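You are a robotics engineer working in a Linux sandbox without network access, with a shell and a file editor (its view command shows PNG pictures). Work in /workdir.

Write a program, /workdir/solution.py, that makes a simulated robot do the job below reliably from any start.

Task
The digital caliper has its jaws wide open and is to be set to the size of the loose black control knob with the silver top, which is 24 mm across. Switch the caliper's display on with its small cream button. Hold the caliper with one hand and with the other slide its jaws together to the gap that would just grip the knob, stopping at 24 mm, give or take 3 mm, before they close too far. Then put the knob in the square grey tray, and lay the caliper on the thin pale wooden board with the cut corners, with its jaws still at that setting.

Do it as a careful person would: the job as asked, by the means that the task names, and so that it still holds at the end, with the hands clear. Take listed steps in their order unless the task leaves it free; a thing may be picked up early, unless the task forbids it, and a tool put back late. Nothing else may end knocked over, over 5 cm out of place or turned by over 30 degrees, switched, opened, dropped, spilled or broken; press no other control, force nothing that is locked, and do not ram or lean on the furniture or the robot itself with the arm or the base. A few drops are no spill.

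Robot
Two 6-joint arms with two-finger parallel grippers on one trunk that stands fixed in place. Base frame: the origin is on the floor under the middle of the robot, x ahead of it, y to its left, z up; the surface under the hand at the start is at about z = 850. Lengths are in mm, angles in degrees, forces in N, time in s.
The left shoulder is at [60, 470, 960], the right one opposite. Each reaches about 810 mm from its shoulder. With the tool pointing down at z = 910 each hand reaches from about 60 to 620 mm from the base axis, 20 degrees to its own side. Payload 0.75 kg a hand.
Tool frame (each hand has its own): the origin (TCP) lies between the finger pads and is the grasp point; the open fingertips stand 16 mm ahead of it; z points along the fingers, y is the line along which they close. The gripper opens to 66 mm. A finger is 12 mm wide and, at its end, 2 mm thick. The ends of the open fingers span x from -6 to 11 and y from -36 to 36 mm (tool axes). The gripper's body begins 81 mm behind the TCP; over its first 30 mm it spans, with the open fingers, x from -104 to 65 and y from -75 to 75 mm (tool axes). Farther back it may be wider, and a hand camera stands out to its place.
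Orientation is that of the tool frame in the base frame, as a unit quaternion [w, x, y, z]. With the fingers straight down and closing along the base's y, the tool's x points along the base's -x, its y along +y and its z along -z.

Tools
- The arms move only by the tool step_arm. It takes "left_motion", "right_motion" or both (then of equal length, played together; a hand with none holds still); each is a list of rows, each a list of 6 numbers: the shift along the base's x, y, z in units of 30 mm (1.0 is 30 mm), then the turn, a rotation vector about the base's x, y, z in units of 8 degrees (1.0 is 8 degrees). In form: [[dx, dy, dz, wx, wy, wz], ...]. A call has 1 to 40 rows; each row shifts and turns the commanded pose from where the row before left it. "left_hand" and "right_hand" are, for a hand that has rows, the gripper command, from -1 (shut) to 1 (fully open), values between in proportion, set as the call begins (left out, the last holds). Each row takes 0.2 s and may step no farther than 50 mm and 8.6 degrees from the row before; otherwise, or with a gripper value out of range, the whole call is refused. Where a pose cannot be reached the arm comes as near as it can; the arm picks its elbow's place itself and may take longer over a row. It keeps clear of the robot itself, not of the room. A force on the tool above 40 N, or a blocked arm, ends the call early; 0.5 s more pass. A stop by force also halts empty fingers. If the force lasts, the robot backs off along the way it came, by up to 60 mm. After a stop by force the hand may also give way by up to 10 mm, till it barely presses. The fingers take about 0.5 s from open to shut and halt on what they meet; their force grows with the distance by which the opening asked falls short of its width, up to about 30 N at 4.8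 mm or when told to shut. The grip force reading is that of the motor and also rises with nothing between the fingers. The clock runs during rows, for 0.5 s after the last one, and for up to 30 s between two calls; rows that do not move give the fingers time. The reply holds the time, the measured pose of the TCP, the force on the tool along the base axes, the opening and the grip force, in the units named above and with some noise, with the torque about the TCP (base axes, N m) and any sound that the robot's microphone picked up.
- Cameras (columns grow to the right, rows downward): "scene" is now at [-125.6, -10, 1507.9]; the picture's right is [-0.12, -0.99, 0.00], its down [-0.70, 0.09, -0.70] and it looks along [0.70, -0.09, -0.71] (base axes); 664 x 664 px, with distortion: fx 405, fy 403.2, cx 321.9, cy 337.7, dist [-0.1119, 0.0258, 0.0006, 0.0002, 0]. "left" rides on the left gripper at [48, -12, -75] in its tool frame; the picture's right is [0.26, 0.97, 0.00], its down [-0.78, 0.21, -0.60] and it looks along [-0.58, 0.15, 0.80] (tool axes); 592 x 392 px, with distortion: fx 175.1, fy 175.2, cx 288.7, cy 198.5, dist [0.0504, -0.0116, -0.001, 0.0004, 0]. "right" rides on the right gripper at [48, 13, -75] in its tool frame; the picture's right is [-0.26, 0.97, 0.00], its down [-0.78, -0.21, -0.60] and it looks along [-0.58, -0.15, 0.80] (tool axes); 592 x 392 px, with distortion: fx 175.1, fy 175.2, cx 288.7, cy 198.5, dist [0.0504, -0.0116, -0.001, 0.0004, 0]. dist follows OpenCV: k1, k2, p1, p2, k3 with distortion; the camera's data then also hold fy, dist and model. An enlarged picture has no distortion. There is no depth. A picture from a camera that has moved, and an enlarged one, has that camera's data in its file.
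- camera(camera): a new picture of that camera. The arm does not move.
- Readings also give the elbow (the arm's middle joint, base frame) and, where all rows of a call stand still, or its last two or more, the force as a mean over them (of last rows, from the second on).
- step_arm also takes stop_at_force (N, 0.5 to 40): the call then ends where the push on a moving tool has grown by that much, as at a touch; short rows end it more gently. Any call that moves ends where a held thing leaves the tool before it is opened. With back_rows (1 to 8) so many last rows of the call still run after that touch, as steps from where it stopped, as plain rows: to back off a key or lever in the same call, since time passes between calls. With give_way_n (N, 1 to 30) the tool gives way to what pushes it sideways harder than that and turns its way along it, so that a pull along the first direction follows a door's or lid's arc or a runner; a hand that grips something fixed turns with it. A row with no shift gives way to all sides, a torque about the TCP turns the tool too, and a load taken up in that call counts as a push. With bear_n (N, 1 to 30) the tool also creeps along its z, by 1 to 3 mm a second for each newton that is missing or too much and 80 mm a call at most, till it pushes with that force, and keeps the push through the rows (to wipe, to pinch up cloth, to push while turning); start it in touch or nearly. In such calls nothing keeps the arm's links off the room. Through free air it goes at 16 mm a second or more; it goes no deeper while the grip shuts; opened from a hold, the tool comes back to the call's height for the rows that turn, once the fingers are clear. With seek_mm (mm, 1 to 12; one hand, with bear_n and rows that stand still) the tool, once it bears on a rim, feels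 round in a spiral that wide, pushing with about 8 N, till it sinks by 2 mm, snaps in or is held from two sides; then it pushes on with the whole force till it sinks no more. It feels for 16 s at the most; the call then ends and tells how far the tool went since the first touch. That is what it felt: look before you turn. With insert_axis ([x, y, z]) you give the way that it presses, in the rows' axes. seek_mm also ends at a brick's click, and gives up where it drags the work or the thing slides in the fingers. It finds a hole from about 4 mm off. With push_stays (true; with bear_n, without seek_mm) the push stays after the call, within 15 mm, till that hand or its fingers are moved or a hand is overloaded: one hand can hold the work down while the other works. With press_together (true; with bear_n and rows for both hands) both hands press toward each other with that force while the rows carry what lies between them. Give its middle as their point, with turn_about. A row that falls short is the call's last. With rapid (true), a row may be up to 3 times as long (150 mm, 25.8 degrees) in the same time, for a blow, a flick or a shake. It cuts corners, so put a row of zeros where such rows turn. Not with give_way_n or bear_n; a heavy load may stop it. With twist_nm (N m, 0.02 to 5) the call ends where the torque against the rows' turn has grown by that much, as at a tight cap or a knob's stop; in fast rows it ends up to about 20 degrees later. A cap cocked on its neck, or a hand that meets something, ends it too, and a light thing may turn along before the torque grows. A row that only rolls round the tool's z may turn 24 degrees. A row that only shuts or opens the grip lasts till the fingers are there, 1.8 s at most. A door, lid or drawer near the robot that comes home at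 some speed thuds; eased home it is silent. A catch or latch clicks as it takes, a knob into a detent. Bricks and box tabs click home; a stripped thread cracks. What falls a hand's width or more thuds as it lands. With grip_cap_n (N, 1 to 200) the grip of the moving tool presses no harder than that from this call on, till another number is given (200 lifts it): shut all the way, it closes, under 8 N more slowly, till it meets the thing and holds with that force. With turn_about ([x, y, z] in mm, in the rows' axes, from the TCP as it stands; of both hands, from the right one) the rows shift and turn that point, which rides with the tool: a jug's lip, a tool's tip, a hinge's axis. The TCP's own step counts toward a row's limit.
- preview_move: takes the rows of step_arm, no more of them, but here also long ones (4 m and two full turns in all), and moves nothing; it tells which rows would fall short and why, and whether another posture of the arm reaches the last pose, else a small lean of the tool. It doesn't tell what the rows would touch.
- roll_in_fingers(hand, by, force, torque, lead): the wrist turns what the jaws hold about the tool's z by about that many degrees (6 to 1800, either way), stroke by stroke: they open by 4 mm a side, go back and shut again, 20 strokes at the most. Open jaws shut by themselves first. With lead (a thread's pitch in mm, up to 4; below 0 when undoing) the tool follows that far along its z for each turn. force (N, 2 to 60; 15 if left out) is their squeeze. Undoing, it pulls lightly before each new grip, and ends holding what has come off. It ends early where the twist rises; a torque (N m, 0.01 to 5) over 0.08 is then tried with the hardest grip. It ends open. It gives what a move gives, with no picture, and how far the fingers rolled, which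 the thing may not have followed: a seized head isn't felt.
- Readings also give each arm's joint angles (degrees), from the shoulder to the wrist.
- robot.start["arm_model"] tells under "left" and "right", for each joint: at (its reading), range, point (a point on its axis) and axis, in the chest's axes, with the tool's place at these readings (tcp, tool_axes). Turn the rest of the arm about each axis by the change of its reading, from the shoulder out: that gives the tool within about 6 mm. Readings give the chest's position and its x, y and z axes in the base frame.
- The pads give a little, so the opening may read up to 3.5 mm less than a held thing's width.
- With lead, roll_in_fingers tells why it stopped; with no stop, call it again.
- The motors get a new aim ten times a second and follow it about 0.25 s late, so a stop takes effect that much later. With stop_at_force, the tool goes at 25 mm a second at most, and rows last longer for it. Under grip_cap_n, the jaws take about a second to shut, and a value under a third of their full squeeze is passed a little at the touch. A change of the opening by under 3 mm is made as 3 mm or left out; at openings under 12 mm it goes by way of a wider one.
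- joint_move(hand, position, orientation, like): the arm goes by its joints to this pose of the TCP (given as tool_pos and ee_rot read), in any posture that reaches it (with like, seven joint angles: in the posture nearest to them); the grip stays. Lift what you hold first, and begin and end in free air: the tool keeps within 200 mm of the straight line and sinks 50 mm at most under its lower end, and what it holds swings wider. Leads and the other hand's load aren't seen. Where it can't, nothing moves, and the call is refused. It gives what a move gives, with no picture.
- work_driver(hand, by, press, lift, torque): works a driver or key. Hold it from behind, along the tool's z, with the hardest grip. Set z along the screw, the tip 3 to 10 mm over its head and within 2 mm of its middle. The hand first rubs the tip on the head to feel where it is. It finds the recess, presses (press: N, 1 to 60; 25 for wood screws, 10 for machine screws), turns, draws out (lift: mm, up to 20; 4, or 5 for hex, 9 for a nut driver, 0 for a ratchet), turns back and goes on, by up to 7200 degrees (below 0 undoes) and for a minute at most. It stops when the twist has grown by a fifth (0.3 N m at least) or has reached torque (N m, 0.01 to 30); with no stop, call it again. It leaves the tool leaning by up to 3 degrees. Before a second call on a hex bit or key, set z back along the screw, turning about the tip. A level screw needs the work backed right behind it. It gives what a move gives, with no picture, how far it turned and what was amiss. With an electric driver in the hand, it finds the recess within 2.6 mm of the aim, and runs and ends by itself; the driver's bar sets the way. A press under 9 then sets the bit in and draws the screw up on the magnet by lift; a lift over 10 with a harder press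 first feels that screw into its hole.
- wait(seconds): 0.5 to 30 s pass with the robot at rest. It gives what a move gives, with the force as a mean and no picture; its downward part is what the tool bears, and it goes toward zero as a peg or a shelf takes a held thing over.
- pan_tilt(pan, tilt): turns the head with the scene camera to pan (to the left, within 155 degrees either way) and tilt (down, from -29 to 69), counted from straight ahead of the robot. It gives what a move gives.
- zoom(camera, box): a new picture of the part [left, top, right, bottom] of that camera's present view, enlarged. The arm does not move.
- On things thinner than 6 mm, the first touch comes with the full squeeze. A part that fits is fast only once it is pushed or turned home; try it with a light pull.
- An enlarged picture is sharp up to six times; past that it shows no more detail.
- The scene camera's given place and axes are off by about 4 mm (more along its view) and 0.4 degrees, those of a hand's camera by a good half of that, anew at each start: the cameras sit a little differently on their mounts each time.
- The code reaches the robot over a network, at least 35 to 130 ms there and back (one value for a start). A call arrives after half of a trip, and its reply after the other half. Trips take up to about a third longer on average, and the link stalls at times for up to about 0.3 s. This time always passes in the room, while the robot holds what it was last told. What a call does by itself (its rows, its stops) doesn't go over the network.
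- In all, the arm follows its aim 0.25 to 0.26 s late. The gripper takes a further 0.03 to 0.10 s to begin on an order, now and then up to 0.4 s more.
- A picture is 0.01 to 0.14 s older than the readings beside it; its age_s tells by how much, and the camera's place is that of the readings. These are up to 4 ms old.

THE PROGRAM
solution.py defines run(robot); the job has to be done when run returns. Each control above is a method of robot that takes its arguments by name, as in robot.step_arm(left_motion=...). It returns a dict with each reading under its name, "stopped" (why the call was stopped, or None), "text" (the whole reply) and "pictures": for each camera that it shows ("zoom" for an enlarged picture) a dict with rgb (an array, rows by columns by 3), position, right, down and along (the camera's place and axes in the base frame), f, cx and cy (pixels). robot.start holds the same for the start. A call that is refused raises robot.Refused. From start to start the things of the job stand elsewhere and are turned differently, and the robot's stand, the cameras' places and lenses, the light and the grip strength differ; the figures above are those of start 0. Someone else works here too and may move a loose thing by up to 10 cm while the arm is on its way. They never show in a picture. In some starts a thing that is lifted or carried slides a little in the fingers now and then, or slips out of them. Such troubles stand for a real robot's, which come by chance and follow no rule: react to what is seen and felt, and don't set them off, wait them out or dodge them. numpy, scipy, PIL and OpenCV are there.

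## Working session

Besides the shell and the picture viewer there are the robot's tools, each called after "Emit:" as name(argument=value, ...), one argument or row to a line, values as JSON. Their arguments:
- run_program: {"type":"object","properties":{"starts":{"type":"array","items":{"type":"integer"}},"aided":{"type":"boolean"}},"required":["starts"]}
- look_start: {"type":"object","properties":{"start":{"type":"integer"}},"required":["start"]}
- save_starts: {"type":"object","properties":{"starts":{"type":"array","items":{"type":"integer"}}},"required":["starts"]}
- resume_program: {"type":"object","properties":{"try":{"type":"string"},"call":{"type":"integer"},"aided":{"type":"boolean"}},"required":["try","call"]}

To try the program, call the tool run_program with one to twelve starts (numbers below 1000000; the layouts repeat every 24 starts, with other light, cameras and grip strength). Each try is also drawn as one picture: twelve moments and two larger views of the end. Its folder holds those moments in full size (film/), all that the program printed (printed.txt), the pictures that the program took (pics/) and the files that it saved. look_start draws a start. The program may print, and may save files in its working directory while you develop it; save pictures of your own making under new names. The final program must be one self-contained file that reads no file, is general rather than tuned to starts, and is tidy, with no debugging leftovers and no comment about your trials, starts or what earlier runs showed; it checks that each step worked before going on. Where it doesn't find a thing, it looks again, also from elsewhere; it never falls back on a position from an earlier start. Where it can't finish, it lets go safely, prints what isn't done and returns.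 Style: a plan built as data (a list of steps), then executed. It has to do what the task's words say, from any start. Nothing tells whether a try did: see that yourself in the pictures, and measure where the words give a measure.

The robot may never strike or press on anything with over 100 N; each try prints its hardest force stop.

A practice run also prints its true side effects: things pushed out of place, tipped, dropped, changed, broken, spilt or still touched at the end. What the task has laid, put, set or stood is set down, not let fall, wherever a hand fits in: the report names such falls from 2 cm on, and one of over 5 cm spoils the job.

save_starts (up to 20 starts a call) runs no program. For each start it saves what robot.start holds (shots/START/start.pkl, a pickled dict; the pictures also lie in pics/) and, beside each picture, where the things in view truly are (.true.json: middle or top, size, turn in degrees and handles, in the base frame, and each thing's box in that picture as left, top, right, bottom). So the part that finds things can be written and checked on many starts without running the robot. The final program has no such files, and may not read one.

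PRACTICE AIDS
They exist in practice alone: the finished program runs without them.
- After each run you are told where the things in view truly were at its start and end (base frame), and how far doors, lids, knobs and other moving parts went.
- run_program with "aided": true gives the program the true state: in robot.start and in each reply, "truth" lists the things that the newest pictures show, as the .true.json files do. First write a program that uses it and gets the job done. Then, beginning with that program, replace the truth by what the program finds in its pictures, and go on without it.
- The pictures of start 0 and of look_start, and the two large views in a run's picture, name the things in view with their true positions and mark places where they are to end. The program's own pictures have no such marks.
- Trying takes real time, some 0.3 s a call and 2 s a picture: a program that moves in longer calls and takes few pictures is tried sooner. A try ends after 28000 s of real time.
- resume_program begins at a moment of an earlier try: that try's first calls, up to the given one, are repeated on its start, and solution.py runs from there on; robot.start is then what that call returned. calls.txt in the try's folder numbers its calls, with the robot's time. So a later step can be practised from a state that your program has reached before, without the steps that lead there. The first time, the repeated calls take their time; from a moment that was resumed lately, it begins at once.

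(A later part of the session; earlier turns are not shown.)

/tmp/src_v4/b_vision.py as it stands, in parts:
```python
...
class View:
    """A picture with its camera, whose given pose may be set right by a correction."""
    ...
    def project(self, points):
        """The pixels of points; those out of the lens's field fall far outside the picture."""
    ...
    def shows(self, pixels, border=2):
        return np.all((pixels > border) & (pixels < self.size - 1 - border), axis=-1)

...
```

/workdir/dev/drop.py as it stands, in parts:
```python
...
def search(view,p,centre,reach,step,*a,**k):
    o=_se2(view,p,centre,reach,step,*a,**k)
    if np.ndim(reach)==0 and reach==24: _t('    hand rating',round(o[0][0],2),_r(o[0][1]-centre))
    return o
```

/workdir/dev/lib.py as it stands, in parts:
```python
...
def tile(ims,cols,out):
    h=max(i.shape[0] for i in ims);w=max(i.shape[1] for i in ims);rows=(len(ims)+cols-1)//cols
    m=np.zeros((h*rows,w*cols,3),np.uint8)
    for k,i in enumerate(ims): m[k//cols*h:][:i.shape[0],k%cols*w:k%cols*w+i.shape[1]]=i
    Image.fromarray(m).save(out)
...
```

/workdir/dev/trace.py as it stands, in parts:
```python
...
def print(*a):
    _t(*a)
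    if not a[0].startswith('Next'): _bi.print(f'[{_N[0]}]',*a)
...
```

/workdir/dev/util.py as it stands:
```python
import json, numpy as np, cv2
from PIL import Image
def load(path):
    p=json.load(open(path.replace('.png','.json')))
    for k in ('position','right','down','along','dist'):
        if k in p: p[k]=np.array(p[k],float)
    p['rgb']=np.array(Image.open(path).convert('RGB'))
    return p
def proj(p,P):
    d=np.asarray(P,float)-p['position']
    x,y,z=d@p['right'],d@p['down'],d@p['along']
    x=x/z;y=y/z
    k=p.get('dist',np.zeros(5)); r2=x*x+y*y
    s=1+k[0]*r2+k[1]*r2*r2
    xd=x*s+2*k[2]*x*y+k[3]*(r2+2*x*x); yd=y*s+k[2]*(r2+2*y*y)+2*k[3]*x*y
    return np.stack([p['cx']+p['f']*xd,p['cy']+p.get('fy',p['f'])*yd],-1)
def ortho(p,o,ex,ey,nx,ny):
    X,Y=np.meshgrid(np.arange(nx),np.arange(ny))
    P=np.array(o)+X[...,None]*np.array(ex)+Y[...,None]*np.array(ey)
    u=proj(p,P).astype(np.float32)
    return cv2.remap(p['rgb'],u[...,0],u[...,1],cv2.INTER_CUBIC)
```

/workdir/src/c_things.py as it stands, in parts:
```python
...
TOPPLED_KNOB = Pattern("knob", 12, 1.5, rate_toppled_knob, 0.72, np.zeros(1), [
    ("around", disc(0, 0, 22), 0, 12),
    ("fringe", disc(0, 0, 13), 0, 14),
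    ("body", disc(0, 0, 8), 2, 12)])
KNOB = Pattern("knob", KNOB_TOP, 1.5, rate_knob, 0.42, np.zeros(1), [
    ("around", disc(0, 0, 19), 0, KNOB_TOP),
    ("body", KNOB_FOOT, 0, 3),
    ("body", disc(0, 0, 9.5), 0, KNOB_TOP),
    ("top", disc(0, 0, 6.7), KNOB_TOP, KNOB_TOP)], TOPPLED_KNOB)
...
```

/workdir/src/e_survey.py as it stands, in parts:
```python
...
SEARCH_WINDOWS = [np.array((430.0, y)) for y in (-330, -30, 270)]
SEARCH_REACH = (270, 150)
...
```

```bash
cd /workdir; for s in 24 18 13 5; do echo == $s; grep -E 'Next|hand rating|found knob|open_to 0|touched|Begin' runs/024_start$s/trace.txt | sed -n '4,40p' | cut -c1-110 | grep -v nowhere; done; cat > /tmp/top2.py <<'E'
exec(open('dev/lib.py').read())
for run in sorted(glob.glob('runs/022_start*'))[:12]:
    f=sorted(glob.glob(run+'/pics/*_scene.png'))[1]
    v=View(load(f),'scene')
    pl=[p for c in SEARCH_WINDOWS for p in search(v,TOPPLED_KNOB,c,SEARCH_REACH,1.5,count=2)]
    print(run[5:],[(round(r,2),xy.round().tolist()) for r,xy,_ in sorted(pl,key=lambda p:-p[0])[:4]])
for s in (24,18,13,5):
    for f in sorted(glob.glob(f'runs/024_start{s}/pics/*_scene.png'))[2:6]:
        v=View(load(f),'scene')
        pl=[p for c in SEARCH_WINDOWS for p in search(v,TOPPLED_KNOB,c,SEARCH_REACH,1.5,count=2)]
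        print(s,[(round(r,2),xy.round().tolist()) for r,xy,_ in sorted(pl,key=lambda p:-p[0])[:4]])
E
python3 /tmp/top2.py
```

```text
== 24
Beginning again: dropped on purpose.
 [33] found knob [496.2, 198.1] -2 scene toppled
Next: stand the knob up if it has toppled.
    hand rating 0.86 [-2.2, 4.5]
 [46] left open_to 0 -> 12.9 33.1 [491.8, 203.5, 870.4] [-5.0, 2.0, 5.0]
 [63] left touched err [1.2, -0.4, -6.0] [-0.0, 0.1, -0.1] F [2.0, -2.0, 10.0]
 [75] found knob [341.6, 211.6] -2 scene toppled
Next: stand the knob up if it has toppled.
    hand rating 0.94 [2.2, -0.8]
 [87] left open_to 0 -> 22.3 32.3 [348.6, 217.8, 867.5] [4.0, 0.0, 8.0]
 [108] left touched err [0.4, -0.4, -7.3] [-0.1, 0.1, -0.3] F [0.0, -3.0, 9.0]
 [116] found knob [337.8, 194.7] -4 scene 
Next: put the knob in the tray.
 [131] left open_to 0 -> 20.0 32.7 [339.9, 197.3, 871.7] [4.0, -4.0, 9.0]
 [148] left touched err [1.1, -0.8, -1.8] [-0.1, -0.2, 0.2] F [5.0, -3.0, 11.0]
 [156] found knob [480.1, 198.6] 0 scene 
== 18
 [15] found knob [432.1, 143.6] 4 scene 
Next: put the knob in the tray.
 [28] left open_to 0 -> 19.4 28.1 [431.5, 146.3, 873.0] [-2.0, 3.0, 6.0]
Beginning again: dropped on purpose.
 [44] found knob [564.2, 211.8] 0 scene toppled
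Next: stand the knob up if it has toppled.
    hand rating 0.75 [-3.0, -6.8]
 [55] left open_to 0 -> 13.0 28.1 [558.9, 204.6, 873.3] [-6.0, 3.0, 4.0]
 [74] left touched err [0.7, -0.4, -3.4] [-0.1, -0.3, -0.3] F [1.0, -2.0, 11.0]
== 13
Beginning again: dropped on purpose.
 [34] found knob [465.2, 227.1] 2 scene toppled
Next: stand the knob up if it has toppled.
    hand rating 0.74 [-2.2, 3.0]
 [47] left open_to 0 -> 18.1 28.3 [462.6, 228.1, 870.5] [5.0, -2.0, 5.0]
 [63] left touched err [1.1, -0.6, -5.4] [-0.2, -0.0, -0.1] F [7.0, -4.0, 12.0]
 [75] found knob [337.9, 210.2] -2 scene toppled
Next: stand the knob up if it has toppled.
    hand rating 0.83 [-1.5, 2.2]
 [86] left open_to 0 -> 23.3 28.3 [342.1, 218.5, 866.1] [-1.0, 0.0, 4.0]
 [94] left touched err [1.0, -0.2, 14.0] [0.0, -0.5, -0.3] F [1.0, -7.0, 13.0]
 [102] found knob [327.1, 218.1] -4 scene 
Next: put the knob in the tray.
 [117] left open_to 0 -> 19.3 28.6 [325.5, 215.9, 871.6] [-1.0, 3.0, 2.0]
 [136] left touched err [1.2, -0.9, -2.5] [-0.8, -0.6, 0.1] F [6.0, -3.0, 10.0]
 [144] found knob [469.6, 205.2] -2 scene 
== 5
Beginning again: dropped on purpose.
 [30] found knob [433.0, 127.2] 4 scene 
Next: put the knob in the tray.
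 [41] left open_to 0 -> 19.1 33.0 [433.5, 128.6, 867.3] [-3.0, 2.0, 4.0]
 [57] left touched err [1.7, -0.9, -3.4] [0.2, -0.4, -0.2] F [13.0, -6.0, 12.0]
 [65] found knob [471.1, 240.6] -4 scene 
022_start1008 [(0.73, [175.0, -459.0]), (0.55, [175.0, -338.0]), (0.52, [176.0, 250.0]), (0.51, [697.0, 45.0])]
022_start1009 [(0.7, [176.0, -480.0]), (0.5, [178.0, -278.0]), (0.45, [184.0, 226.0]), (0.43, [343.0, -42.0])]
022_start1010 [(0.59, [196.0, -448.0]), (0.54, [404.0, -36.0]), (0.53, [206.0, -238.0]), (0.5, [394.0, 8.0])]
022_start1011 [(0.73, [184.0, -478.0]), (0.55, [358.0, -64.0]), (0.51, [188.0, 230.0]), (0.51, [187.0, -230.0])]
022_start1012 [(0.55, [210.0, -450.0]), (0.44, [223.0, 270.0]), (0.42, [188.0, -189.0]), (0.39, [403.0, 8.0])]
022_start1013 [(0.73, [175.0, -424.0]), (0.52, [174.0, 286.0]), (0.48, [691.0, 106.0]), (0.47, [172.0, -274.0])]
022_start1014 [(0.73, [174.0, -435.0]), (0.51, [174.0, 282.0]), (0.5, [700.0, 104.0]), (0.48, [174.0, -174.0])]
022_start1015 [(0.52, [204.0, -250.0]), (0.49, [194.0, -452.0]), (0.47, [398.0, -40.0]), (0.44, [397.0, 2.0])]
022_start1016 [(0.67, [174.0, -424.0]), (0.56, [175.0, 288.0]), (0.51, [700.0, 51.0]), (0.49, [175.0, -164.0])]
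022_start1017 [(0.51, [202.0, -246.0]), (0.49, [205.0, -450.0]), (0.43, [386.0, 3.0]), (0.41, [397.0, -40.0])]
022_start1018 [(0.79, [188.0, -435.0]), (0.49, [188.0, -308.0]), (0.48, [192.0, 285.0]), (0.48, [190.0, -174.0])]
022_start1019 [(0.62, [204.0, -252.0]), (0.54, [198.0, -452.0]), (0.44, [392.0, -30.0]), (0.4, [398.0, 12.0])]
24 [(0.92, [498.0, 200.0]), (0.7, [176.0, -450.0]), (0.56, [700.0, -4.0]), (0.51, [698.0, 30.0])]
24 [(0.94, [343.0, 213.0]), (0.69, [176.0, -450.0]), (0.55, [700.0, -4.0]), (0.51, [698.0, 32.0])]
24 [(0.7, [176.0, -450.0]), (0.56, [700.0, -4.0]), (0.51, [698.0, 32.0]), (0.44, [499.0, -315.0])]
24 [(0.71, [176.0, -450.0]), (0.55, [700.0, -4.0]), (0.52, [698.0, 32.0]), (0.45, [499.0, -316.0])]
18 [(0.67, [175.0, -454.0]), (0.56, [172.0, -266.0]), (0.42, [700.0, -8.0]), (0.41, [700.0, 20.0])]
18 [(0.82, [568.0, 214.0]), (0.68, [175.0, -454.0]), (0.52, [172.0, -267.0]), (0.44, [700.0, 20.0])]
18 [(0.65, [175.0, -454.0]), (0.52, [172.0, -267.0]), (0.44, [700.0, -8.0]), (0.41, [700.0, 22.0])]
18 [(0.63, [175.0, -454.0]), (0.51, [172.0, -267.0]), (0.41, [700.0, 16.0]), (0.38, [700.0, -9.0])]
13 [(0.87, [469.0, 230.0]), (0.71, [180.0, -454.0]), (0.55, [360.0, -39.0]), (0.5, [181.0, -195.0])]
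13 [(0.77, [181.0, -456.0]), (0.75, [342.0, 212.0]), (0.54, [360.0, -39.0]), (0.5, [181.0, -195.0])]
13 [(0.75, [181.0, -454.0]), (0.56, [360.0, -39.0]), (0.48, [181.0, -195.0]), (0.46, [348.0, 4.0])]
13 [(0.73, [181.0, -454.0]), (0.59, [360.0, -39.0]), (0.48, [181.0, -195.0]), (0.45, [348.0, 4.0])]
5 [(0.74, [181.0, -442.0]), (0.48, [178.0, -254.0]), (0.36, [181.0, 228.0]), (0.35, [182.0, 279.0])]
5 [(0.77, [462.0, 238.0]), (0.74, [181.0, -442.0]), (0.48, [178.0, -254.0]), (0.37, [181.0, 225.0])]
```

```bash
cd /workdir; sed -n '/\[75\] found knob/,/\[102\]/p' runs/024_start13/trace.txt | grep -v 'look shift' | cut -c1-140 | head -24; ls runs/024_start18/pics | grep png | sed -n 20,45p | tr '\n' ' '; ls runs/024_start13/pics | grep png | tr '\n' ' '; python3 - <<'E'
exec(open('dev/lib.py').read())
ims=[]
for s,xy,k in ((18,(352,163),3),(13,(338,210),3),(24,(342,212),3),(13,(465,227),2)):
    f=sorted(glob.glob(f'runs/024_start{s}/pics/*_scene.png'))[k]
    n=int(os.path.basename(f)[:3]); best=None
    for g in sorted(glob.glob(f'runs/024_start{s}/pics/*_zoom.png')):
        if n<int(os.path.basename(g)[:3])<n+14:
            v=View(load(g),'scene'); u=v.project(np.r_[xy,858])
            if v.shows(u,60): best=cv2.resize(v.rgb[int(u[1])-60:int(u[1])+60,int(u[0])-60:int(u[0])+60].astype(np.uint8),None,fx=2.5,fy=2.5,interpolation=cv2.INTER_CUBIC)
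    if best is not None: ims.append(best)
tile(ims,4,'/tmp/m.png')
E
```

```text
 [75] found knob [337.9, 210.2] -2 scene toppled
Next: stand the knob up if it has toppled.
    rating tray 0.96 [464.0, 198.0]
 [76] found tray [463.6, 198.0] 80 scene 
 [77] left move [343.0, 216.0, 958.0] hd -133 err [-4.2, 1.4, -6.0] [1.8, 0.0, 0.5] F [-8.0, 6.0, 0.0] w 65.9
 [78] left move [343.0, 216.0, 913.0] hd -133 err [0.7, 0.6, 0.1] [-0.0, -0.1, 0.1] F [4.0, -2.0, 6.0] w 65.9
    hand rating 0.83 [-1.5, 2.2]
 [80] left open_to 43 -> 43.0 0.0 [344.1, 217.0, 912.4] [3.0, -2.0, 5.0]
 [81] left move [342.0, 218.0, 887.0] hd -133 err [-0.5, -0.0, 0.9] [-0.1, 0.1, -0.0] F [3.0, -0.0, 7.0] w 43.0
 [82] left move [342.0, 218.0, 874.0] hd -133 err [-0.4, 0.4, -1.3] [-0.1, 0.1, -0.1] F [4.0, -3.0, 6.0] w 43.0
 [83]   sink [-0.9, 0.4, 3.1] F [1.0, -1.0, 7.0] 43.0
 [84]   sink [-0.7, 0.5, 1.3] F [0.0, 1.0, 5.0] 43.0
 [85]   sink [-0.6, 0.4, -0.9] F [-4.0, 2.0, 4.0] 43.0
 [86] left open_to 0 -> 23.3 28.3 [342.1, 218.5, 866.1] [-1.0, 0.0, 4.0]
 [87] left move [342.0, 219.0, 888.0] hd -133 err [1.0, 0.6, -0.3] [0.2, -0.3, 0.4] F [-3.0, 1.0, -9.0] w 23.3
 [88] left move [340.0, 216.0, 890.0] hd -133 err [0.0, 0.4, 1.4] [0.2, 0.0, -0.4] F [13.0, -10.0, -2.0] w 23.3
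 [89] left move [337.0, 213.0, 891.0] hd -133 err [-2.7, 1.2, -3.2] [0.9, 0.3, -0.2] F [-7.0, 12.0, -1.0] w 23.3
 [90] left move [334.0, 210.0, 893.0] hd -133 err [0.3, 1.1, -1.5] [0.3, 0.7, -0.3] F [-7.0, 14.0, -0.0] w 23.3
 [91] left move [334.0, 210.0, 884.0] hd -133 err [0.0, -0.6, 1.4] [-0.1, -0.0, 0.2] F [2.0, -3.0, 6.0] w 23.3
 [92]   sink [0.0, -0.5, 13.9] F [2.0, -4.0, 8.0] 23.3
 [93]   sink [0.3, -0.4, 13.9] F [1.0, -4.0, 10.0] 23.3
 [94]   sink [1.0, -0.2, 14.0] F [1.0, -7.0, 13.0] 23.3
 [94] left touched err [1.0, -0.2, 14.0] [0.0, -0.5, -0.3] F [1.0, -7.0, 13.0]
 [95] left open_to 41 -> 41.4 0.0 [334.2, 210.4, 880.0] [2.0, -3.0, 5.0]
056_zoom.png 057_zoom.png 058_zoom.png 059_zoom.png 064_left.png 101_scene.png 102_zoom.png 103_zoom.png 104_zoom.png 105_zoom.png 106_zoom.png 107_zoom.png 110_left.png 111_zoom.png 112_zoom.png 113_zoom.png 114_zoom.png 118_right.png 119_zoom.png 120_zoom.png 121_zoom.png 122_zoom.png 124_scene.png 125_zoom.png 126_zoom.png 127_zoom.png 000_left.png 000_right.png 000_scene.png 005_scene.png 006_zoom.png 007_zoom.png 009_zoom.png 013_left.png 017_left.png 036_scene.png 037_zoom.png 038_zoom.png 040_zoom.png 041_zoom.png 042_zoom.png 043_zoom.png 044_zoom.png 045_zoom.png 050_left.png 087_scene.png 088_zoom.png 089_zoom.png 091_zoom.png 092_zoom.png 093_zoom.png 094_zoom.png 095_zoom.png 099_left.png 123_scene.png 124_zoom.png 125_zoom.png 126_zoom.png 130_left.png 133_left.png 135_left.png 147_left.png 170_scene.png 171_zoom.png 172_zoom.png 173_zoom.png 
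```

View /tmp/m.png

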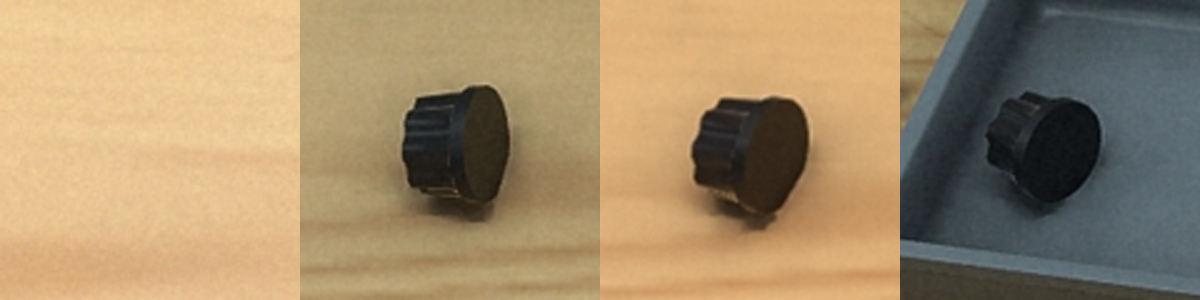

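```bash
cd /workdir; python3 - <<'E'
exec(open('dev/lib.py').read())
ims=[]
for g in ['101_scene','104_zoom','105_zoom','106_zoom','107_zoom','110_left']:
    v=View(load(f'runs/024_start18/pics/{g}.png'),'scene'); u=v.project(np.r_[352,163,858]); h=20 if 'zoom' not in g else 60
    print(g,u.round(),[round(search(v,P,np.array([352.,163]),15,.75)[0][0],2) for P in (KNOB,TOPPLED_KNOB)])
    if v.shows(u,h): ims.append(cv2.resize(v.rgb[int(u[1])-h:int(u[1])+h,int(u[0])-h:int(u[0])+h].astype(np.uint8),(300,300),interpolation=cv2.INTER_CUBIC))
tile(ims,4,'/tmp/m.png')
E
sed -n '/\[74\] left touched/,/nowhere/p' runs/024_start18/trace.txt | cut -c1-120
```

```text
101_scene [258. 367.] [0.0, 0.46]
104_zoom [-647.  670.] [0.0, 0.0]
105_zoom [328. 516.] [0.0, 0.92]
106_zoom [395. 529.] [0.0, 0.93]
107_zoom [371. 588.] [0.0, 0.92]
110_left [313.  97.] [0.01, 0.36]
 [74] left touched err [0.7, -0.4, -3.4] [-0.1, -0.3, -0.3] F [1.0, -2.0, 11.0]
 [75] left open_to 38 -> 38.0 0.0 [338.4, 159.1, 869.5] [0.0, -2.0, 0.0]
 [76] left move [338.0, 159.0, 904.0] hd -148 err [0.4, 0.8, -1.1] [0.4, -0.2, 0.2] F [2.0, 0.0, -10.0] w 38.0
 [77] left move [339.0, 160.0, 953.0] hd -147 err [0.0, -0.5, 0.4] [0.0, -0.0, -0.0] F [1.0, -1.0, -9.0] w 38.0
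 [78] left move [304.0, 442.0, 1061.0] hd 180 err [3.1, -1.1, 8.4] [-1.8, -0.6, 0.1] F [-10.0, -1.0, -8.0] w 38.0
 [79] left open_to 66 -> 65.8 0.0 [307.1, 440.8, 1069.6] [-5.0, -0.0, -4.0]
    rating caliper 0.64 [357.0, 11.0]
 [81] found caliper [357.2, 11.0] -90 scene 
    gauge 45.0 -> 70.0
    rating knob 0.27 [589.0, -372.0]
    rating knob 0.25 [590.0, -372.0]
    rating knob 0.15 [484.0, 169.0]
    rating knob 0.15 [492.0, 211.0]
    rating knob 0.47 [695.0, 55.0]
    rating knob 0.0 [558.0, 206.0]
 [87] left move [405.0, 141.0, 1036.0] hd 180 err [-1.0, -5.6, -5.7] [0.5, -0.7, 0.4] F [-19.0, 17.0, -9.0] w 65.8
 [88] left look shift [-0.1, 0.8, -2.9]
    rating knob 0.15 [518.0, 246.0]
    rating knob 0.16 [605.0, 212.0]
    rating knob 0.08 [349.0, -93.0]
    rating knob 0.01 [595.0, -174.0]
 [93] left move [304.0, 442.0, 1061.0] hd 180 err [0.3, 1.2, 7.3] [-0.7, -0.1, -0.3] F [12.0, -3.0, 3.0] w 65.8
 [94] right move [405.0, -141.0, 1036.0] hd 180 err [-1.2, 1.9, -9.3] [-0.7, 0.1, -0.5] F [-19.0, -18.0, -10.0] w 66.1
 [95] right look shift [-0.1, 0.9, 0.7]
    rating knob 0.24 [363.0, 89.0]
    rating knob 0.08 [628.0, 204.0]
    rating knob 0.09 [625.0, 203.0]
    rating knob 0.02 [331.0, 23.0]
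 [100] right move [304.0, -442.0, 1061.0] hd 180 err [1.1, 0.2, 8.1] [0.6, -0.3, 0.2] F [13.0, 3.0, 4.0] w 66.1
   ! find the knob is nowhere to be seen
```

View /tmp/m.png

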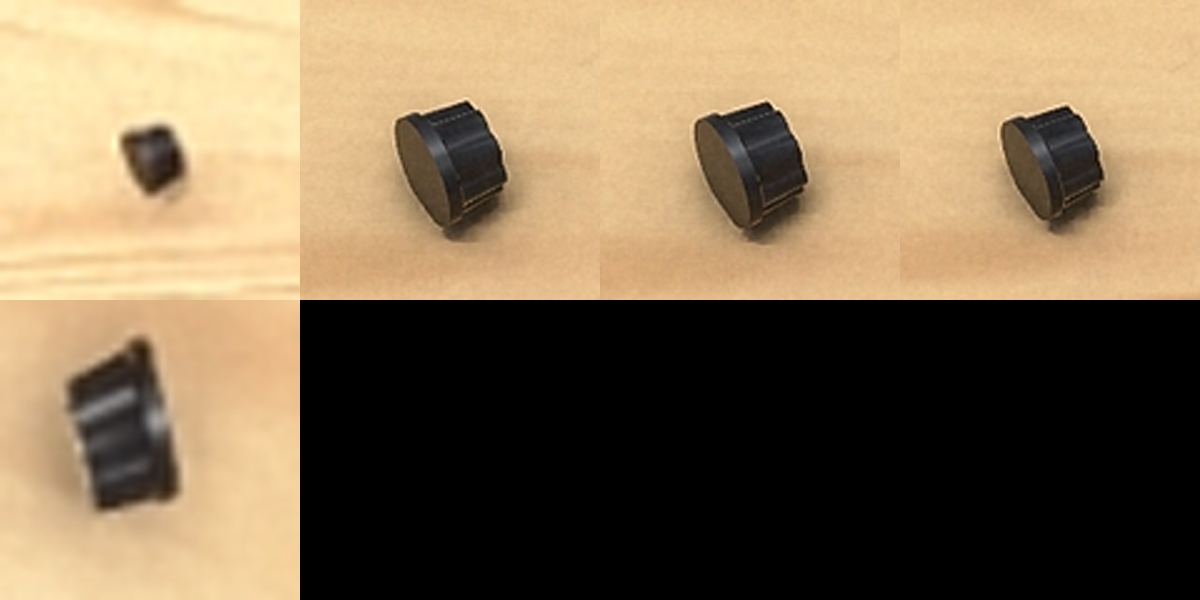

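```bash
cd /workdir; ls; cat dev/build.sh; wc -l src/*.py; cat /tmp/sub.py
```

```text
dev
pics
runs
shots
solution.py
src
start0
#!/bin/sh
cd /workdir; cat src/*.py $1 > solution.py; python3 -m py_compile solution.py; rm -rf __pycache__
   97 src/a_geometry.py
  221 src/b_vision.py
  192 src/c_things.py
  260 src/d_arms.py
  123 src/e_survey.py
  371 src/f_steps.py
 1264 total
def sub(path, old, new):
    s=open(path).read()
    assert s.count(old)==1,(path,old,s.count(old))
    open(path,'w').write(s.replace(old,new))
a,b,c,d,e,f=['/workdir/src/'+n+'.py' for n in 'a_geometry b_vision c_things d_arms e_survey f_steps'.split()]
t='/workdir/dev/trace.py'
```

```bash
cd /workdir; cat src/a_geometry.py src/b_vision.py src/c_things.py
```

```text
"""Switch a digital caliper on, set it to the size of a knob, and put both away.

The head camera finds the things on the bench. Each hand then fits a model of the thing to
its own camera's picture, which tells where its fingertips truly are, and closes in on that.
Lengths are in mm and angles in degrees; a pose is a 4 x 4 matrix in the base frame.
"""
from collections import Counter
from dataclasses import dataclass, replace
from functools import cache, cached_property
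from itertools import dropwhile, pairwise, product
from typing import Callable, Optional

import cv2
import numpy as np
from scipy.spatial.transform import Rotation

BENCH_Z = 850.0
TARGET_GAP = 24.0


class Retry(Exception):
    """A step did not come off and is to be begun again."""


# ---------------------------------------------------------------- geometry

def make_pose(position=(0, 0, 0), turn=(0, 0, 0)):
    """The pose at a position, turned by a rotation vector."""
    pose = np.eye(4)
    pose[:3, :3] = cv2.Rodrigues(np.radians(np.asarray(turn, float)))[0]
    pose[:3, 3] = position
    return pose


def flat_pose(xy, yaw, height=0.0):
    """The pose of a thing that lies level at a height over the bench."""
    return make_pose((xy[0], xy[1], BENCH_Z + height), (0, 0, yaw))


def raised(pose, height):
    return make_pose((0, 0, height)) @ pose


def carried(pose, points):
    """Points of a frame, in the frame that its pose is given in."""
    return np.asarray(points, float) @ pose[:3, :3].T + pose[:3, 3]


def twist(start, goal):
    """The shift and the rotation vector that take one pose to another."""
    turn = Rotation.from_matrix(goal[:3, :3] @ start[:3, :3].T).as_rotvec(degrees=True)
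    return np.r_[goal[:3, 3] - start[:3, 3], turn]


def distance(pose, other):
    return float(np.linalg.norm(pose[:3, 3] - other[:3, 3]))


def bearing(vector):
    return float(np.degrees(np.arctan2(vector[1], vector[0])))


def yaw_of(pose):
    return bearing(pose[:2, 0])


def levelled(pose, height=0.0):
    return flat_pose(pose[:2, 3], yaw_of(pose), height)


def wrapped(angle):
    return (angle + 180.0) % 360.0 - 180.0


def ramp(value, low, high):
    return np.clip((value - low) / (high - low), 0.0, 1.0)


def box(x0, x1, y0, y1):
    return np.array([(x0, y0), (x1, y0), (x1, y1), (x0, y1)], float)


def disc(x, y, radius, corners=16):
    angles = np.arange(corners) * 2 * np.pi / corners
    return np.c_[x + radius * np.cos(angles), y + radius * np.sin(angles)]


def at_height(outline, height):
    return np.c_[outline, np.full(len(outline), height)]


def depth_inside(outline, pose, point):
    """How far a point lies within the outline of a thing at a pose; below 0 if outside."""
    x, y, _ = carried(np.linalg.inv(pose), point)
    return cv2.pointPolygonTest(np.float32(outline), (x, y), True)


# ---------------------------------------------------------------- pictures

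class View:
    """A picture with its camera, whose given pose may be set right by a correction."""

    def __init__(self, picture, camera, correction=np.eye(4)):
        self.camera, self.correction = camera, correction
        self.rgb = picture["rgb"].astype(np.float32)
        self.eye = carried(correction, picture["position"])
        self.axes = [picture["right"], picture["down"], picture["along"]] @ correction[:3, :3].T
        self.focal = np.array([picture["f"], picture.get("fy", picture["f"])])
        self.middle = np.array([picture["cx"], picture["cy"]])
        self.distortion = picture.get("dist", np.zeros(5))
        self.size = np.array(self.rgb.shape[1::-1])

    def enlarged(self, robot, point, radius):
        """A new picture of the part of this view that lies within radius of a point."""
        half = self.focal[0] * radius / np.linalg.norm(point - self.eye)
        half = np.minimum(max(half, self.size[0] / 12) * self.size / self.size[0], self.size / 2)
        middle = np.clip(self.project(point), half, self.size - half)
        box_ = [int(edge) for edge in (*(middle - half), *(middle + half))]
        return View(robot.zoom(camera=self.camera, box=box_)["pictures"]["zoom"],
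                    self.camera, self.correction)

    def project(self, points):
        """The pixels of points; those out of the lens's field fall far outside the picture."""
        local = (np.asarray(points, float) - self.eye) @ self.axes.T
        depth = np.maximum(local[..., 2], 1.0)
        x, y = local[..., 0] / depth, local[..., 1] / depth
        k1, k2, p1, p2, _ = self.distortion
        r2 = np.minimum(x * x + y * y, 4.5)
        gain = 1 + k1 * r2 + k2 * r2 * r2
        bent = np.stack([x * gain + 2 * p1 * x * y + p2 * (r2 + 2 * x * x),
                         y * gain + p1 * (r2 + 2 * y * y) + 2 * p2 * x * y], -1)
        return self.middle + self.focal * bent

    def shows(self, pixels, border=2):
        return np.all((pixels > border) & (pixels < self.size - 1 - border), axis=-1)

    def sample(self, layer, pixels):
        """A layer's values at a table of pixels, 0 outside the picture."""
        pixels = np.clip(pixels, -1e4, 1e4).astype(np.float32)
        return cv2.remap(self.layers[layer], pixels[..., 0], pixels[..., 1], cv2.INTER_LINEAR)

    @cached_property
    def layers(self):
        """Brightness and kinds of surface, all judged against the bench's wood."""
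        rgb = cv2.GaussianBlur(self.rgb, (0, 0), 0.6)
        light = rgb @ np.float32([0.4, 0.4, 0.2])
        warmth = np.log((rgb[..., 0] + 10) / (rgb[..., 2] + 10))
        bench = (warmth > 0.25) & (light > np.percentile(light, 60))
        if bench.sum() < 100:
            bench = light >= np.percentile(light, 90)
        light = light / max(np.median(light[bench]), 1.0)
        warm = ramp(warmth - np.median(warmth[bench]), -0.42, -0.22)
        tone = np.log(light + 0.05)
        redness = np.log((rgb[..., 0] + 10) / (rgb[..., 1] + 10))
        layers = {"light": light, "tone": tone, "tone_squared": tone ** 2,
                  "wood": warm * ramp(light, 0.28, 0.42),
                  "grey": (1 - warm) * ramp(light, 0.36, 0.56),
                  "redness": np.clip(redness - np.median(redness[bench]), -0.06, 0.06)}
        return {name: layer.astype(np.float32) for name, layer in layers.items()}


@dataclass
class Pattern:
    """How a thing looks from above: solids (part, outline, bottom, top) in painting order,
    and a rating made from the means of a view's layers over those parts. A thing that may
    fall over has a second pattern for that."""
    name: str
    height: float
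    grain: float
    rate: Callable
    enough: float
    yaws: np.ndarray
    solids: list
    toppled: Optional["Pattern"] = None


def paint(pattern, yaw, lean, step):
    """Masks of the pattern's parts, as seen from a camera that stands off by lean per mm up."""
    size = int(max(np.hypot(*outline.T).max() + np.hypot(*lean) * abs(pattern.height - bottom)
                   for _, outline, bottom, _ in pattern.solids) / step) + 2
    turn = make_pose(turn=(0, 0, yaw))[:2, :2]
    masks = {}
    for name, outline, bottom, top in pattern.solids:
        corners = np.vstack([outline @ turn.T + lean * (pattern.height - z)
                             for z in (bottom, top)])
        fine = np.zeros((8 * size + 4,) * 2, np.uint8)
        hull = cv2.convexHull(np.round((corners / step + size) * 4 + 1.5).astype(np.int32))
        cv2.fillConvexPoly(fine, hull, 1)
        cover = cv2.resize(fine.astype(np.float32), None, fx=0.25, fy=0.25,
                           interpolation=cv2.INTER_AREA)
        for other in masks:
            masks[other] *= 1 - cover
        masks[name] = masks.get(name, 0) + cover
    return {name: mask / max(mask.sum(), 1e-6) for name, mask in masks.items()}


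def uncovered(view, solids, pixels):
    """1 for the pixels that no solid hides, else 0; the solids are given by their corners."""
    mask = np.ones(view.size[::-1], np.float32)
    for corners in solids:
        cv2.fillConvexPoly(mask, cv2.convexHull(np.int32(view.project(corners).round())), 0)
    return cv2.remap(mask, np.float32(pixels), None, cv2.INTER_NEAREST, borderValue=1)


def search(view, pattern, centre, reach, step, hidden=(), yaws=None, count=1):
    """The best places of a pattern within reach of centre, each as (rating, xy, yaw).
    What lies behind the hidden solids doesn't count."""
    z = BENCH_Z + pattern.height
    lean = (view.eye[:2] - centre) / (view.eye[2] - z)
    rim = int(max(np.hypot(*solid[1].T).max() for solid in pattern.solids) / step) + 2
    nx, ny = (np.broadcast_to(reach, 2) / step).astype(int) + rim
    x, y = np.meshgrid(centre[0] + step * np.arange(-nx, nx + 1),
                       centre[1] + step * np.arange(-ny, ny + 1))
    pixels = view.project(np.dstack([x, y, np.full_like(x, z)]))
    shown = uncovered(view, hidden, pixels)
    plan = {name: view.sample(name, pixels) * shown for name in view.layers} | {"shown": shown}
    yaws = pattern.yaws if yaws is None else yaws
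    inner = np.s_[rim:-rim, rim:-rim]
    best, best_yaw = np.zeros(x[inner].shape), np.zeros(x[inner].shape)
    for yaw in yaws:
        masks = paint(pattern, yaw, lean, step)
        total = cache(lambda part, layer: cv2.filter2D(plan[layer], -1, masks[part])[inner])
        rating = pattern.rate(
            lambda part, layer: total(part, layer) / np.maximum(total(part, "shown"), 0.2))
        best_yaw[rating > best] = yaw
        best = np.maximum(best, rating)
    places = []
    for _ in range(count):
        at = np.unravel_index(best.argmax(), best.shape)
        xy = np.array([x[inner][at], y[inner][at]])
        places.append((float(best[at]), xy, float(best_yaw[at])))
        best[np.hypot(x[inner] - xy[0], y[inner] - xy[1]) < rim * step] = 0
    return places


@dataclass
class Fit:
    """A model's pose as a camera sees it, and how well the picture bears that out."""
    pose: np.ndarray
    gap: float = 0.0
    matched: int = 0
    support: float = 0.0

    def place(self, grip):
        """The pose of a hand whose grip is given in the frame of the part that slides."""
        return self.pose @ make_pose((self.gap, 0, 0)) @ grip

    def with_gap(self, gap):
        """This fit at another gap, the part that slides staying where it is."""
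        return replace(self, pose=self.pose @ make_pose((self.gap - gap, 0, 0)), gap=gap)


@dataclass
class Model:
    """The edges of a thing. outline(eye, gap) gives their visible points, their tangents,
    and how far each moves along x with the gap. A fit must match enough of these points;
    that of a round thing tells nothing about its turn."""
    name: str
    outline: Callable
    enough: int
    is_round: bool = False

    def shows_in(self, fit):
        return fit.support >= 0.5 and fit.matched >= self.enough


def match_edges(view, points, tangents, reach):
    """For each point of an edge the nearest step from dark on its left to bright on its right:
    the point's pixel, the edge's normal, the step's distance along it, a weight, and whether
    the point lies in the open, that is in the picture and not behind something black."""
    pixels = view.project(points)
    along = view.project(points + 0.1 * tangents) - pixels
    normals = along[:, ::-1] * (-1, 1) / (np.linalg.norm(along, axis=1, keepdims=True) + 1e-9)
    offsets = np.arange(-reach - 1, reach + 1.1, 0.5)
    probes = pixels[:, None] + offsets[:, None] * normals[:, None]
    light = view.sample("light", probes)
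    slope = np.gradient(light, 0.5, axis=1) * view.shows(probes)
    peak = (slope * np.exp(-0.5 * (offsets / reach) ** 2))[:, 1:-1].argmax(axis=1) + 1
    before, top, after = (slope[np.arange(len(peak)), peak + k] for k in (-1, 0, 1))
    vertex = 0.5 * (before - after) / np.minimum(before - 2 * top + after, -1e-9)
    weights = ramp(top, 0.02, 0.06) * (top >= before) * (top >= after)
    in_the_open = view.shows(pixels) & (light[:, np.abs(offsets) <= 3].max(axis=1) > 0.35)
    return pixels, normals, offsets[peak] + 0.5 * np.clip(vertex, -1, 1), weights, in_the_open


def fit_edges(view, model, guess, pivot, spread, reaches):
    """Shift and turn a model from a guess until its edges lie on those of the picture.

    spread is the doubt in (shift, turn about pivot, gap) before the fit, and reaches are the
    distances in pixels at which edges are sought, from coarse to fine."""
    to_pivot, from_pivot = make_pose(pivot), make_pose(-np.asarray(pivot, float))
    stiffness = np.diag(1.0 / np.repeat(spread, (3, 3, 1)) ** 2)

    def posed(change):
        return guess.pose @ to_pivot @ make_pose(change[:3], change[3:6]) @ from_pivot

    change = np.zeros(7)
    for reach in np.repeat(reaches, 2):
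        now = posed(change)
        eye = carried(np.linalg.inv(now), view.eye)
        points, tangents, slides = model.outline(eye, guess.gap + change[6])
        pixels, normals, offsets, weights, in_the_open = match_edges(
            view, carried(now, points), tangents @ now[:3, :3].T, reach)
        columns = []
        for nudge in 0.01 * np.eye(7):
            moved = carried(posed(change + nudge), points + np.outer(slides, (nudge[6], 0, 0)))
            columns.append(((view.project(moved) - pixels) * normals).sum(axis=1) / 0.01)
        jacobian, update, scale = np.array(columns).T, np.zeros(7), reach / 4
        for _ in range(5):
            misses = offsets - jacobian @ update
            trust = weights / (1 + (misses / scale) ** 2) ** 2 / (2 * scale) ** 2
            normal = jacobian.T @ (jacobian * trust[:, None]) + stiffness
            update = np.linalg.solve(normal, jacobian.T @ (trust * offsets) - stiffness @ change)
        change += update
    matched = int(((weights > 0.3) & (np.abs(misses) < 0.4 * reaches[-1]) & in_the_open).sum())
    return Fit(posed(change), guess.gap + change[6], matched, matched / max(in_the_open.sum(), 1))


# ---------------------------------------------------------------- the things

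# The caliper's frame: the origin lies under the middle of the beam at the fixed jaw's face,
# x runs to the tail and the jaws point along -y. The slider's frame lies the gap further on.
FIXED_JAW = np.array([(0, 12), (-8, 22), (-10, -8), (-4, -47), (0, -47), (0, -11)], float)
MOVING_JAW = np.array([(0, -17), (0, -47), (4, -47), (15.5, -17)], float)
SCALE = box(1.9, 212.8, -6.6, 6.6)
TAIL_CAP = box(214.4, 220.6, -8.8, 8.8)
CASE = box(1.5, 62.5, -14, 14)
DISPLAY = box(7.8, 43.8, -6, 8)
BEAM_TOP, CASE_TOP = 3.8, 13.0
CREAM_BUTTON = np.array([33.8, -10.2, 14.0])
CALIPER_MIDDLE = np.array([105.0, -12.5, 0.0])
CALIPER_BALANCE = np.array([75.0, -3.0, 0.0])
CALIPER_OUTLINE = np.array([(-8, 22), (-10, -8), (-4, -47), (75, -47), (221, -9), (221, 9)], float)

BOARD_HALF = np.array([(76, 0), (75, 6), (55, 41), (50, 47), (42, 49.5), (-62, 45.5),
                       (-71, 41), (-75, 33)])
BOARD_OUTLINE = np.vstack([BOARD_HALF, BOARD_HALF[::-1] * (1, -1)])
BOARD_TOP, KNOB_TOP, TRAY_TOP, TRAY_FLOOR = 8.0, 14.0, 25.0, 4.0
TRAY_RIM, TRAY_WALL = box(-56, 56, -51, 51), 5.0
KNOB_FOOT = disc(0, 0, 12)


def brighter(mean, part, other, full):
    """How clearly one part is brighter than another, from 0 to nearly 1."""
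    return np.tanh(np.maximum(mean(part, "tone") - mean(other, "tone"), 0) / full)


def unevenness(mean, part):
    return mean(part, "tone_squared") - mean(part, "tone") ** 2


def rate_slider(mean):
    return (brighter(mean, "display", "case", 0.6) * brighter(mean, "around", "case", 0.8)
            * brighter(mean, "around", "jaw", 0.6) * mean("around", "wood")
            * mean("scale", "grey") * mean("display", "grey"))


def rate_knob(mean):
    return (brighter(mean, "top", "body", 0.6) * brighter(mean, "around", "body", 0.7)
            * mean("top", "grey"))


def rate_toppled_knob(mean):
    return (brighter(mean, "around", "body", 0.7) * ramp(mean("body", "light"), 0.42, 0.28)
            * ramp(unevenness(mean, "around"), 0.3, 0.1))


def rate_tray(mean):
    return (mean("around", "wood") * (1 - mean("inside", "wood")) ** 2
            * ramp(mean("inside", "light"), 0.25, 0.4))


def rate_board(mean):
    paleness = mean("around", "redness") - mean("face", "redness")
    return (brighter(mean, "face", "figure", 0.08) * brighter(mean, "face", "side", 0.4)
            * ramp(paleness, -0.02, 0.05) * ramp(unevenness(mean, "face"), 0.025, 0.003)
            * mean("face", "wood") ** 4 * mean("figure", "wood") ** 4)


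SLIDER = Pattern("caliper", CASE_TOP, 2.5, rate_slider, 0.25, np.arange(0, 360, 8), [
    ("around", box(-14, 78, -54, 22), 0, 0),
    ("beam", box(-14, 78, -8, 8), 0, BEAM_TOP),
    ("scale", box(-14, 78, -6, 6), BEAM_TOP, BEAM_TOP),
    ("jaw", MOVING_JAW, 0, BEAM_TOP),
    ("case", CASE, 0, CASE_TOP),
    ("display", DISPLAY, CASE_TOP, CASE_TOP)])
TOPPLED_KNOB = Pattern("knob", 12, 1.5, rate_toppled_knob, 0.72, np.zeros(1), [
    ("around", disc(0, 0, 22), 0, 12),
    ("fringe", disc(0, 0, 13), 0, 14),
    ("body", disc(0, 0, 8), 2, 12)])
KNOB = Pattern("knob", KNOB_TOP, 1.5, rate_knob, 0.42, np.zeros(1), [
    ("around", disc(0, 0, 19), 0, KNOB_TOP),
    ("body", KNOB_FOOT, 0, 3),
    ("body", disc(0, 0, 9.5), 0, KNOB_TOP),
    ("top", disc(0, 0, 6.7), KNOB_TOP, KNOB_TOP)], TOPPLED_KNOB)
TRAY = Pattern("tray", TRAY_TOP, 4.0, rate_tray, 0.65, np.arange(0, 180, 10), [
    ("around", TRAY_RIM * 1.2, 0, TRAY_TOP),
    ("wall", TRAY_RIM, 0, TRAY_TOP),
    ("inside", TRAY_RIM, TRAY_TOP, TRAY_TOP)])
BOARD = Pattern("board", BOARD_TOP, 3.0, rate_board, 0.4, np.arange(0, 360, 6), [
    ("around", BOARD_OUTLINE * (1.2, 1.3), 0, BOARD_TOP),
    ("side", BOARD_OUTLINE, 0, BOARD_TOP),
    ("face", BOARD_OUTLINE * 0.98, BOARD_TOP, BOARD_TOP),
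    ("figure", disc(0, -3, 23) * (1.5, 1), BOARD_TOP, BOARD_TOP)])


def edge_table(chain, top, bottom=None, slides=0, closed=False, spacing=2.5):
    """Rows (x, y, tangent x, tangent y, top, bottom, slides) along an anticlockwise outline:
    that of a black solid, or with no bottom that of a bright patch on black."""
    chain = np.asarray(chain, float)
    if bottom is None:
        chain, bottom = chain[::-1], top
    rows = []
    for start, end in zip(chain, np.roll(chain, -1, axis=0) if closed else chain[1:]):
        length = np.linalg.norm(end - start)
        count = max(1, int(length / spacing))
        rows += [(*(start + (end - start) * (k + 0.5) / count), *((end - start) / length),
                  top, bottom, slides) for k in range(count)]
    return np.array(rows)


def outline_from(table, eye, gap):
    """The table's edges as seen from eye: a wall that faces the eye ends at its foot."""
    xy = table[:, :2] + np.outer(table[:, 6], (gap, 0))
    faces_eye = ((eye[:2] - xy) * table[:, [3, 2]] * (1, -1)).sum(axis=1) > 0
    points = np.c_[xy, np.where(faces_eye, table[:, 5], table[:, 4])]
    return points, np.c_[table[:, 2:4], np.zeros(len(table))], table[:, 6]


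CALIPER_EDGES = np.vstack([
    edge_table(SCALE, BEAM_TOP, closed=True),
    edge_table([(4, -7.8), (210, -7.8)], BEAM_TOP, 0, spacing=5),
    edge_table([(210, 7.8), (4, 7.8)], BEAM_TOP, 0, spacing=5),
    edge_table(FIXED_JAW, 3.4, 0),
    edge_table(TAIL_CAP, 5.5, 0),
    edge_table(MOVING_JAW, 3.4, 0, slides=1),
    edge_table(DISPLAY, CASE_TOP, slides=1, closed=True, spacing=2),
    edge_table(disc(*CREAM_BUTTON[:2], 3.15, 12), 13.7, slides=1, closed=True)])
KNOB_EDGES = np.vstack([
    edge_table(disc(0, 0, 6.8, 32), KNOB_TOP, closed=True),
    edge_table(disc(0, 0, 11.9, 32), 2.5, 0, closed=True)])


def passes_through(points, eye, low, high):
    """Whether the sight line from each point to the eye runs through a box."""
    sight = eye - points + 1e-9
    near, far = np.sort([(low - points) / sight, (high - points) / sight], axis=0)
    return np.maximum(near.max(axis=1), 0) < far.min(axis=1)


def caliper_outline(eye, gap):
    points, tangents, slides = outline_from(CALIPER_EDGES, eye, gap)
    seen = ~passes_through(points, eye, (gap, -15, -1), (gap + 64, 15, CASE_TOP - 0.5))
    return points[seen], tangents[seen], slides[seen]


def knob_outline(eye, gap):
    points, tangents, slides = outline_from(KNOB_EDGES, eye, gap)
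    seen = ~passes_through(points, eye, (-8, -8, 0), (8, 8, KNOB_TOP - 0.5))
    return points[seen], tangents[seen], slides[seen]


CALIPER_MODEL = Model("caliper", caliper_outline, enough=70)
KNOB_MODEL = Model("knob", knob_outline, enough=22, is_round=True)


def finger_model(width):
    """The model of both fingertips' outlines in the tool frame, at an opening."""
    outline = np.array([(14.15, 12.5, -10), (8.7, 1.9, 16), (8.7, 0, 16), (-1, 0, 16),
                        (-6, 0, -10)]) + (0, width / 2, 0)
    points, tangents = [], []
    for side, (corner, count) in product((1, -1), ((0, 14), (2, 6), (3, 14))):
        start, end = outline[corner:corner + 2] * (1, side, 1)
        points += list(np.linspace(start, end, count + 2)[1:-1])
        tangents += [side * (end - start) / np.linalg.norm(end - start)] * count
    edges = np.array(points), np.array(tangents), np.zeros(len(points))
    return Model("fingers", lambda eye, gap: edges, enough=30)


def gauge(view, caliper, gaps):
    """Of several gaps the one at which the edges across the caliper's beam show best."""
    def evidence(fit):
        eye = carried(np.linalg.inv(fit.pose), view.eye)
        points, tangents, slides = caliper_outline(eye, fit.gap)
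        across = (slides == 0) & (np.abs(tangents[:, 0]) < 0.7)
        _, _, offsets, weights, _ = match_edges(view, carried(fit.pose, points[across]),
                                                tangents[across] @ fit.pose[:3, :3].T, 3)
        return np.sum(weights / (1 + (offsets / 1.5) ** 2))

    return max((caliper.with_gap(gap) for gap in gaps), key=evidence)


def display_contrast(view, caliper):
    """How much darker than its ground the figures on the caliper's display are, from 0 to 1."""
    x, y = np.meshgrid(np.arange(10, 42, 0.5), np.arange(-4, 6.1, 0.5))
    points = np.dstack([x + caliper.gap, y, np.full_like(x, CASE_TOP)])
    light = view.sample("light", view.project(carried(caliper.pose, points)))
    return 1 - np.percentile(light, 10) / np.percentile(light, 90)


def caliper_solids(caliper):
    """The corners of the caliper's convex parts in the base frame, each a little widened."""
    parts = ((FIXED_JAW, BEAM_TOP), (box(0, 221, -9, 9), BEAM_TOP),
             (MOVING_JAW + (caliper.gap, 0), BEAM_TOP),
             (box(0, 63, -20, 14) + (caliper.gap, 0), CASE_TOP))
    widened = [((outline[:, None] + disc(0, 0, 4, 8)).reshape(-1, 2), top)
               for outline, top in parts]
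    return [carried(caliper.pose, np.vstack([at_height(outline, 0), at_height(outline, top)]))
            for outline, top in widened]
```

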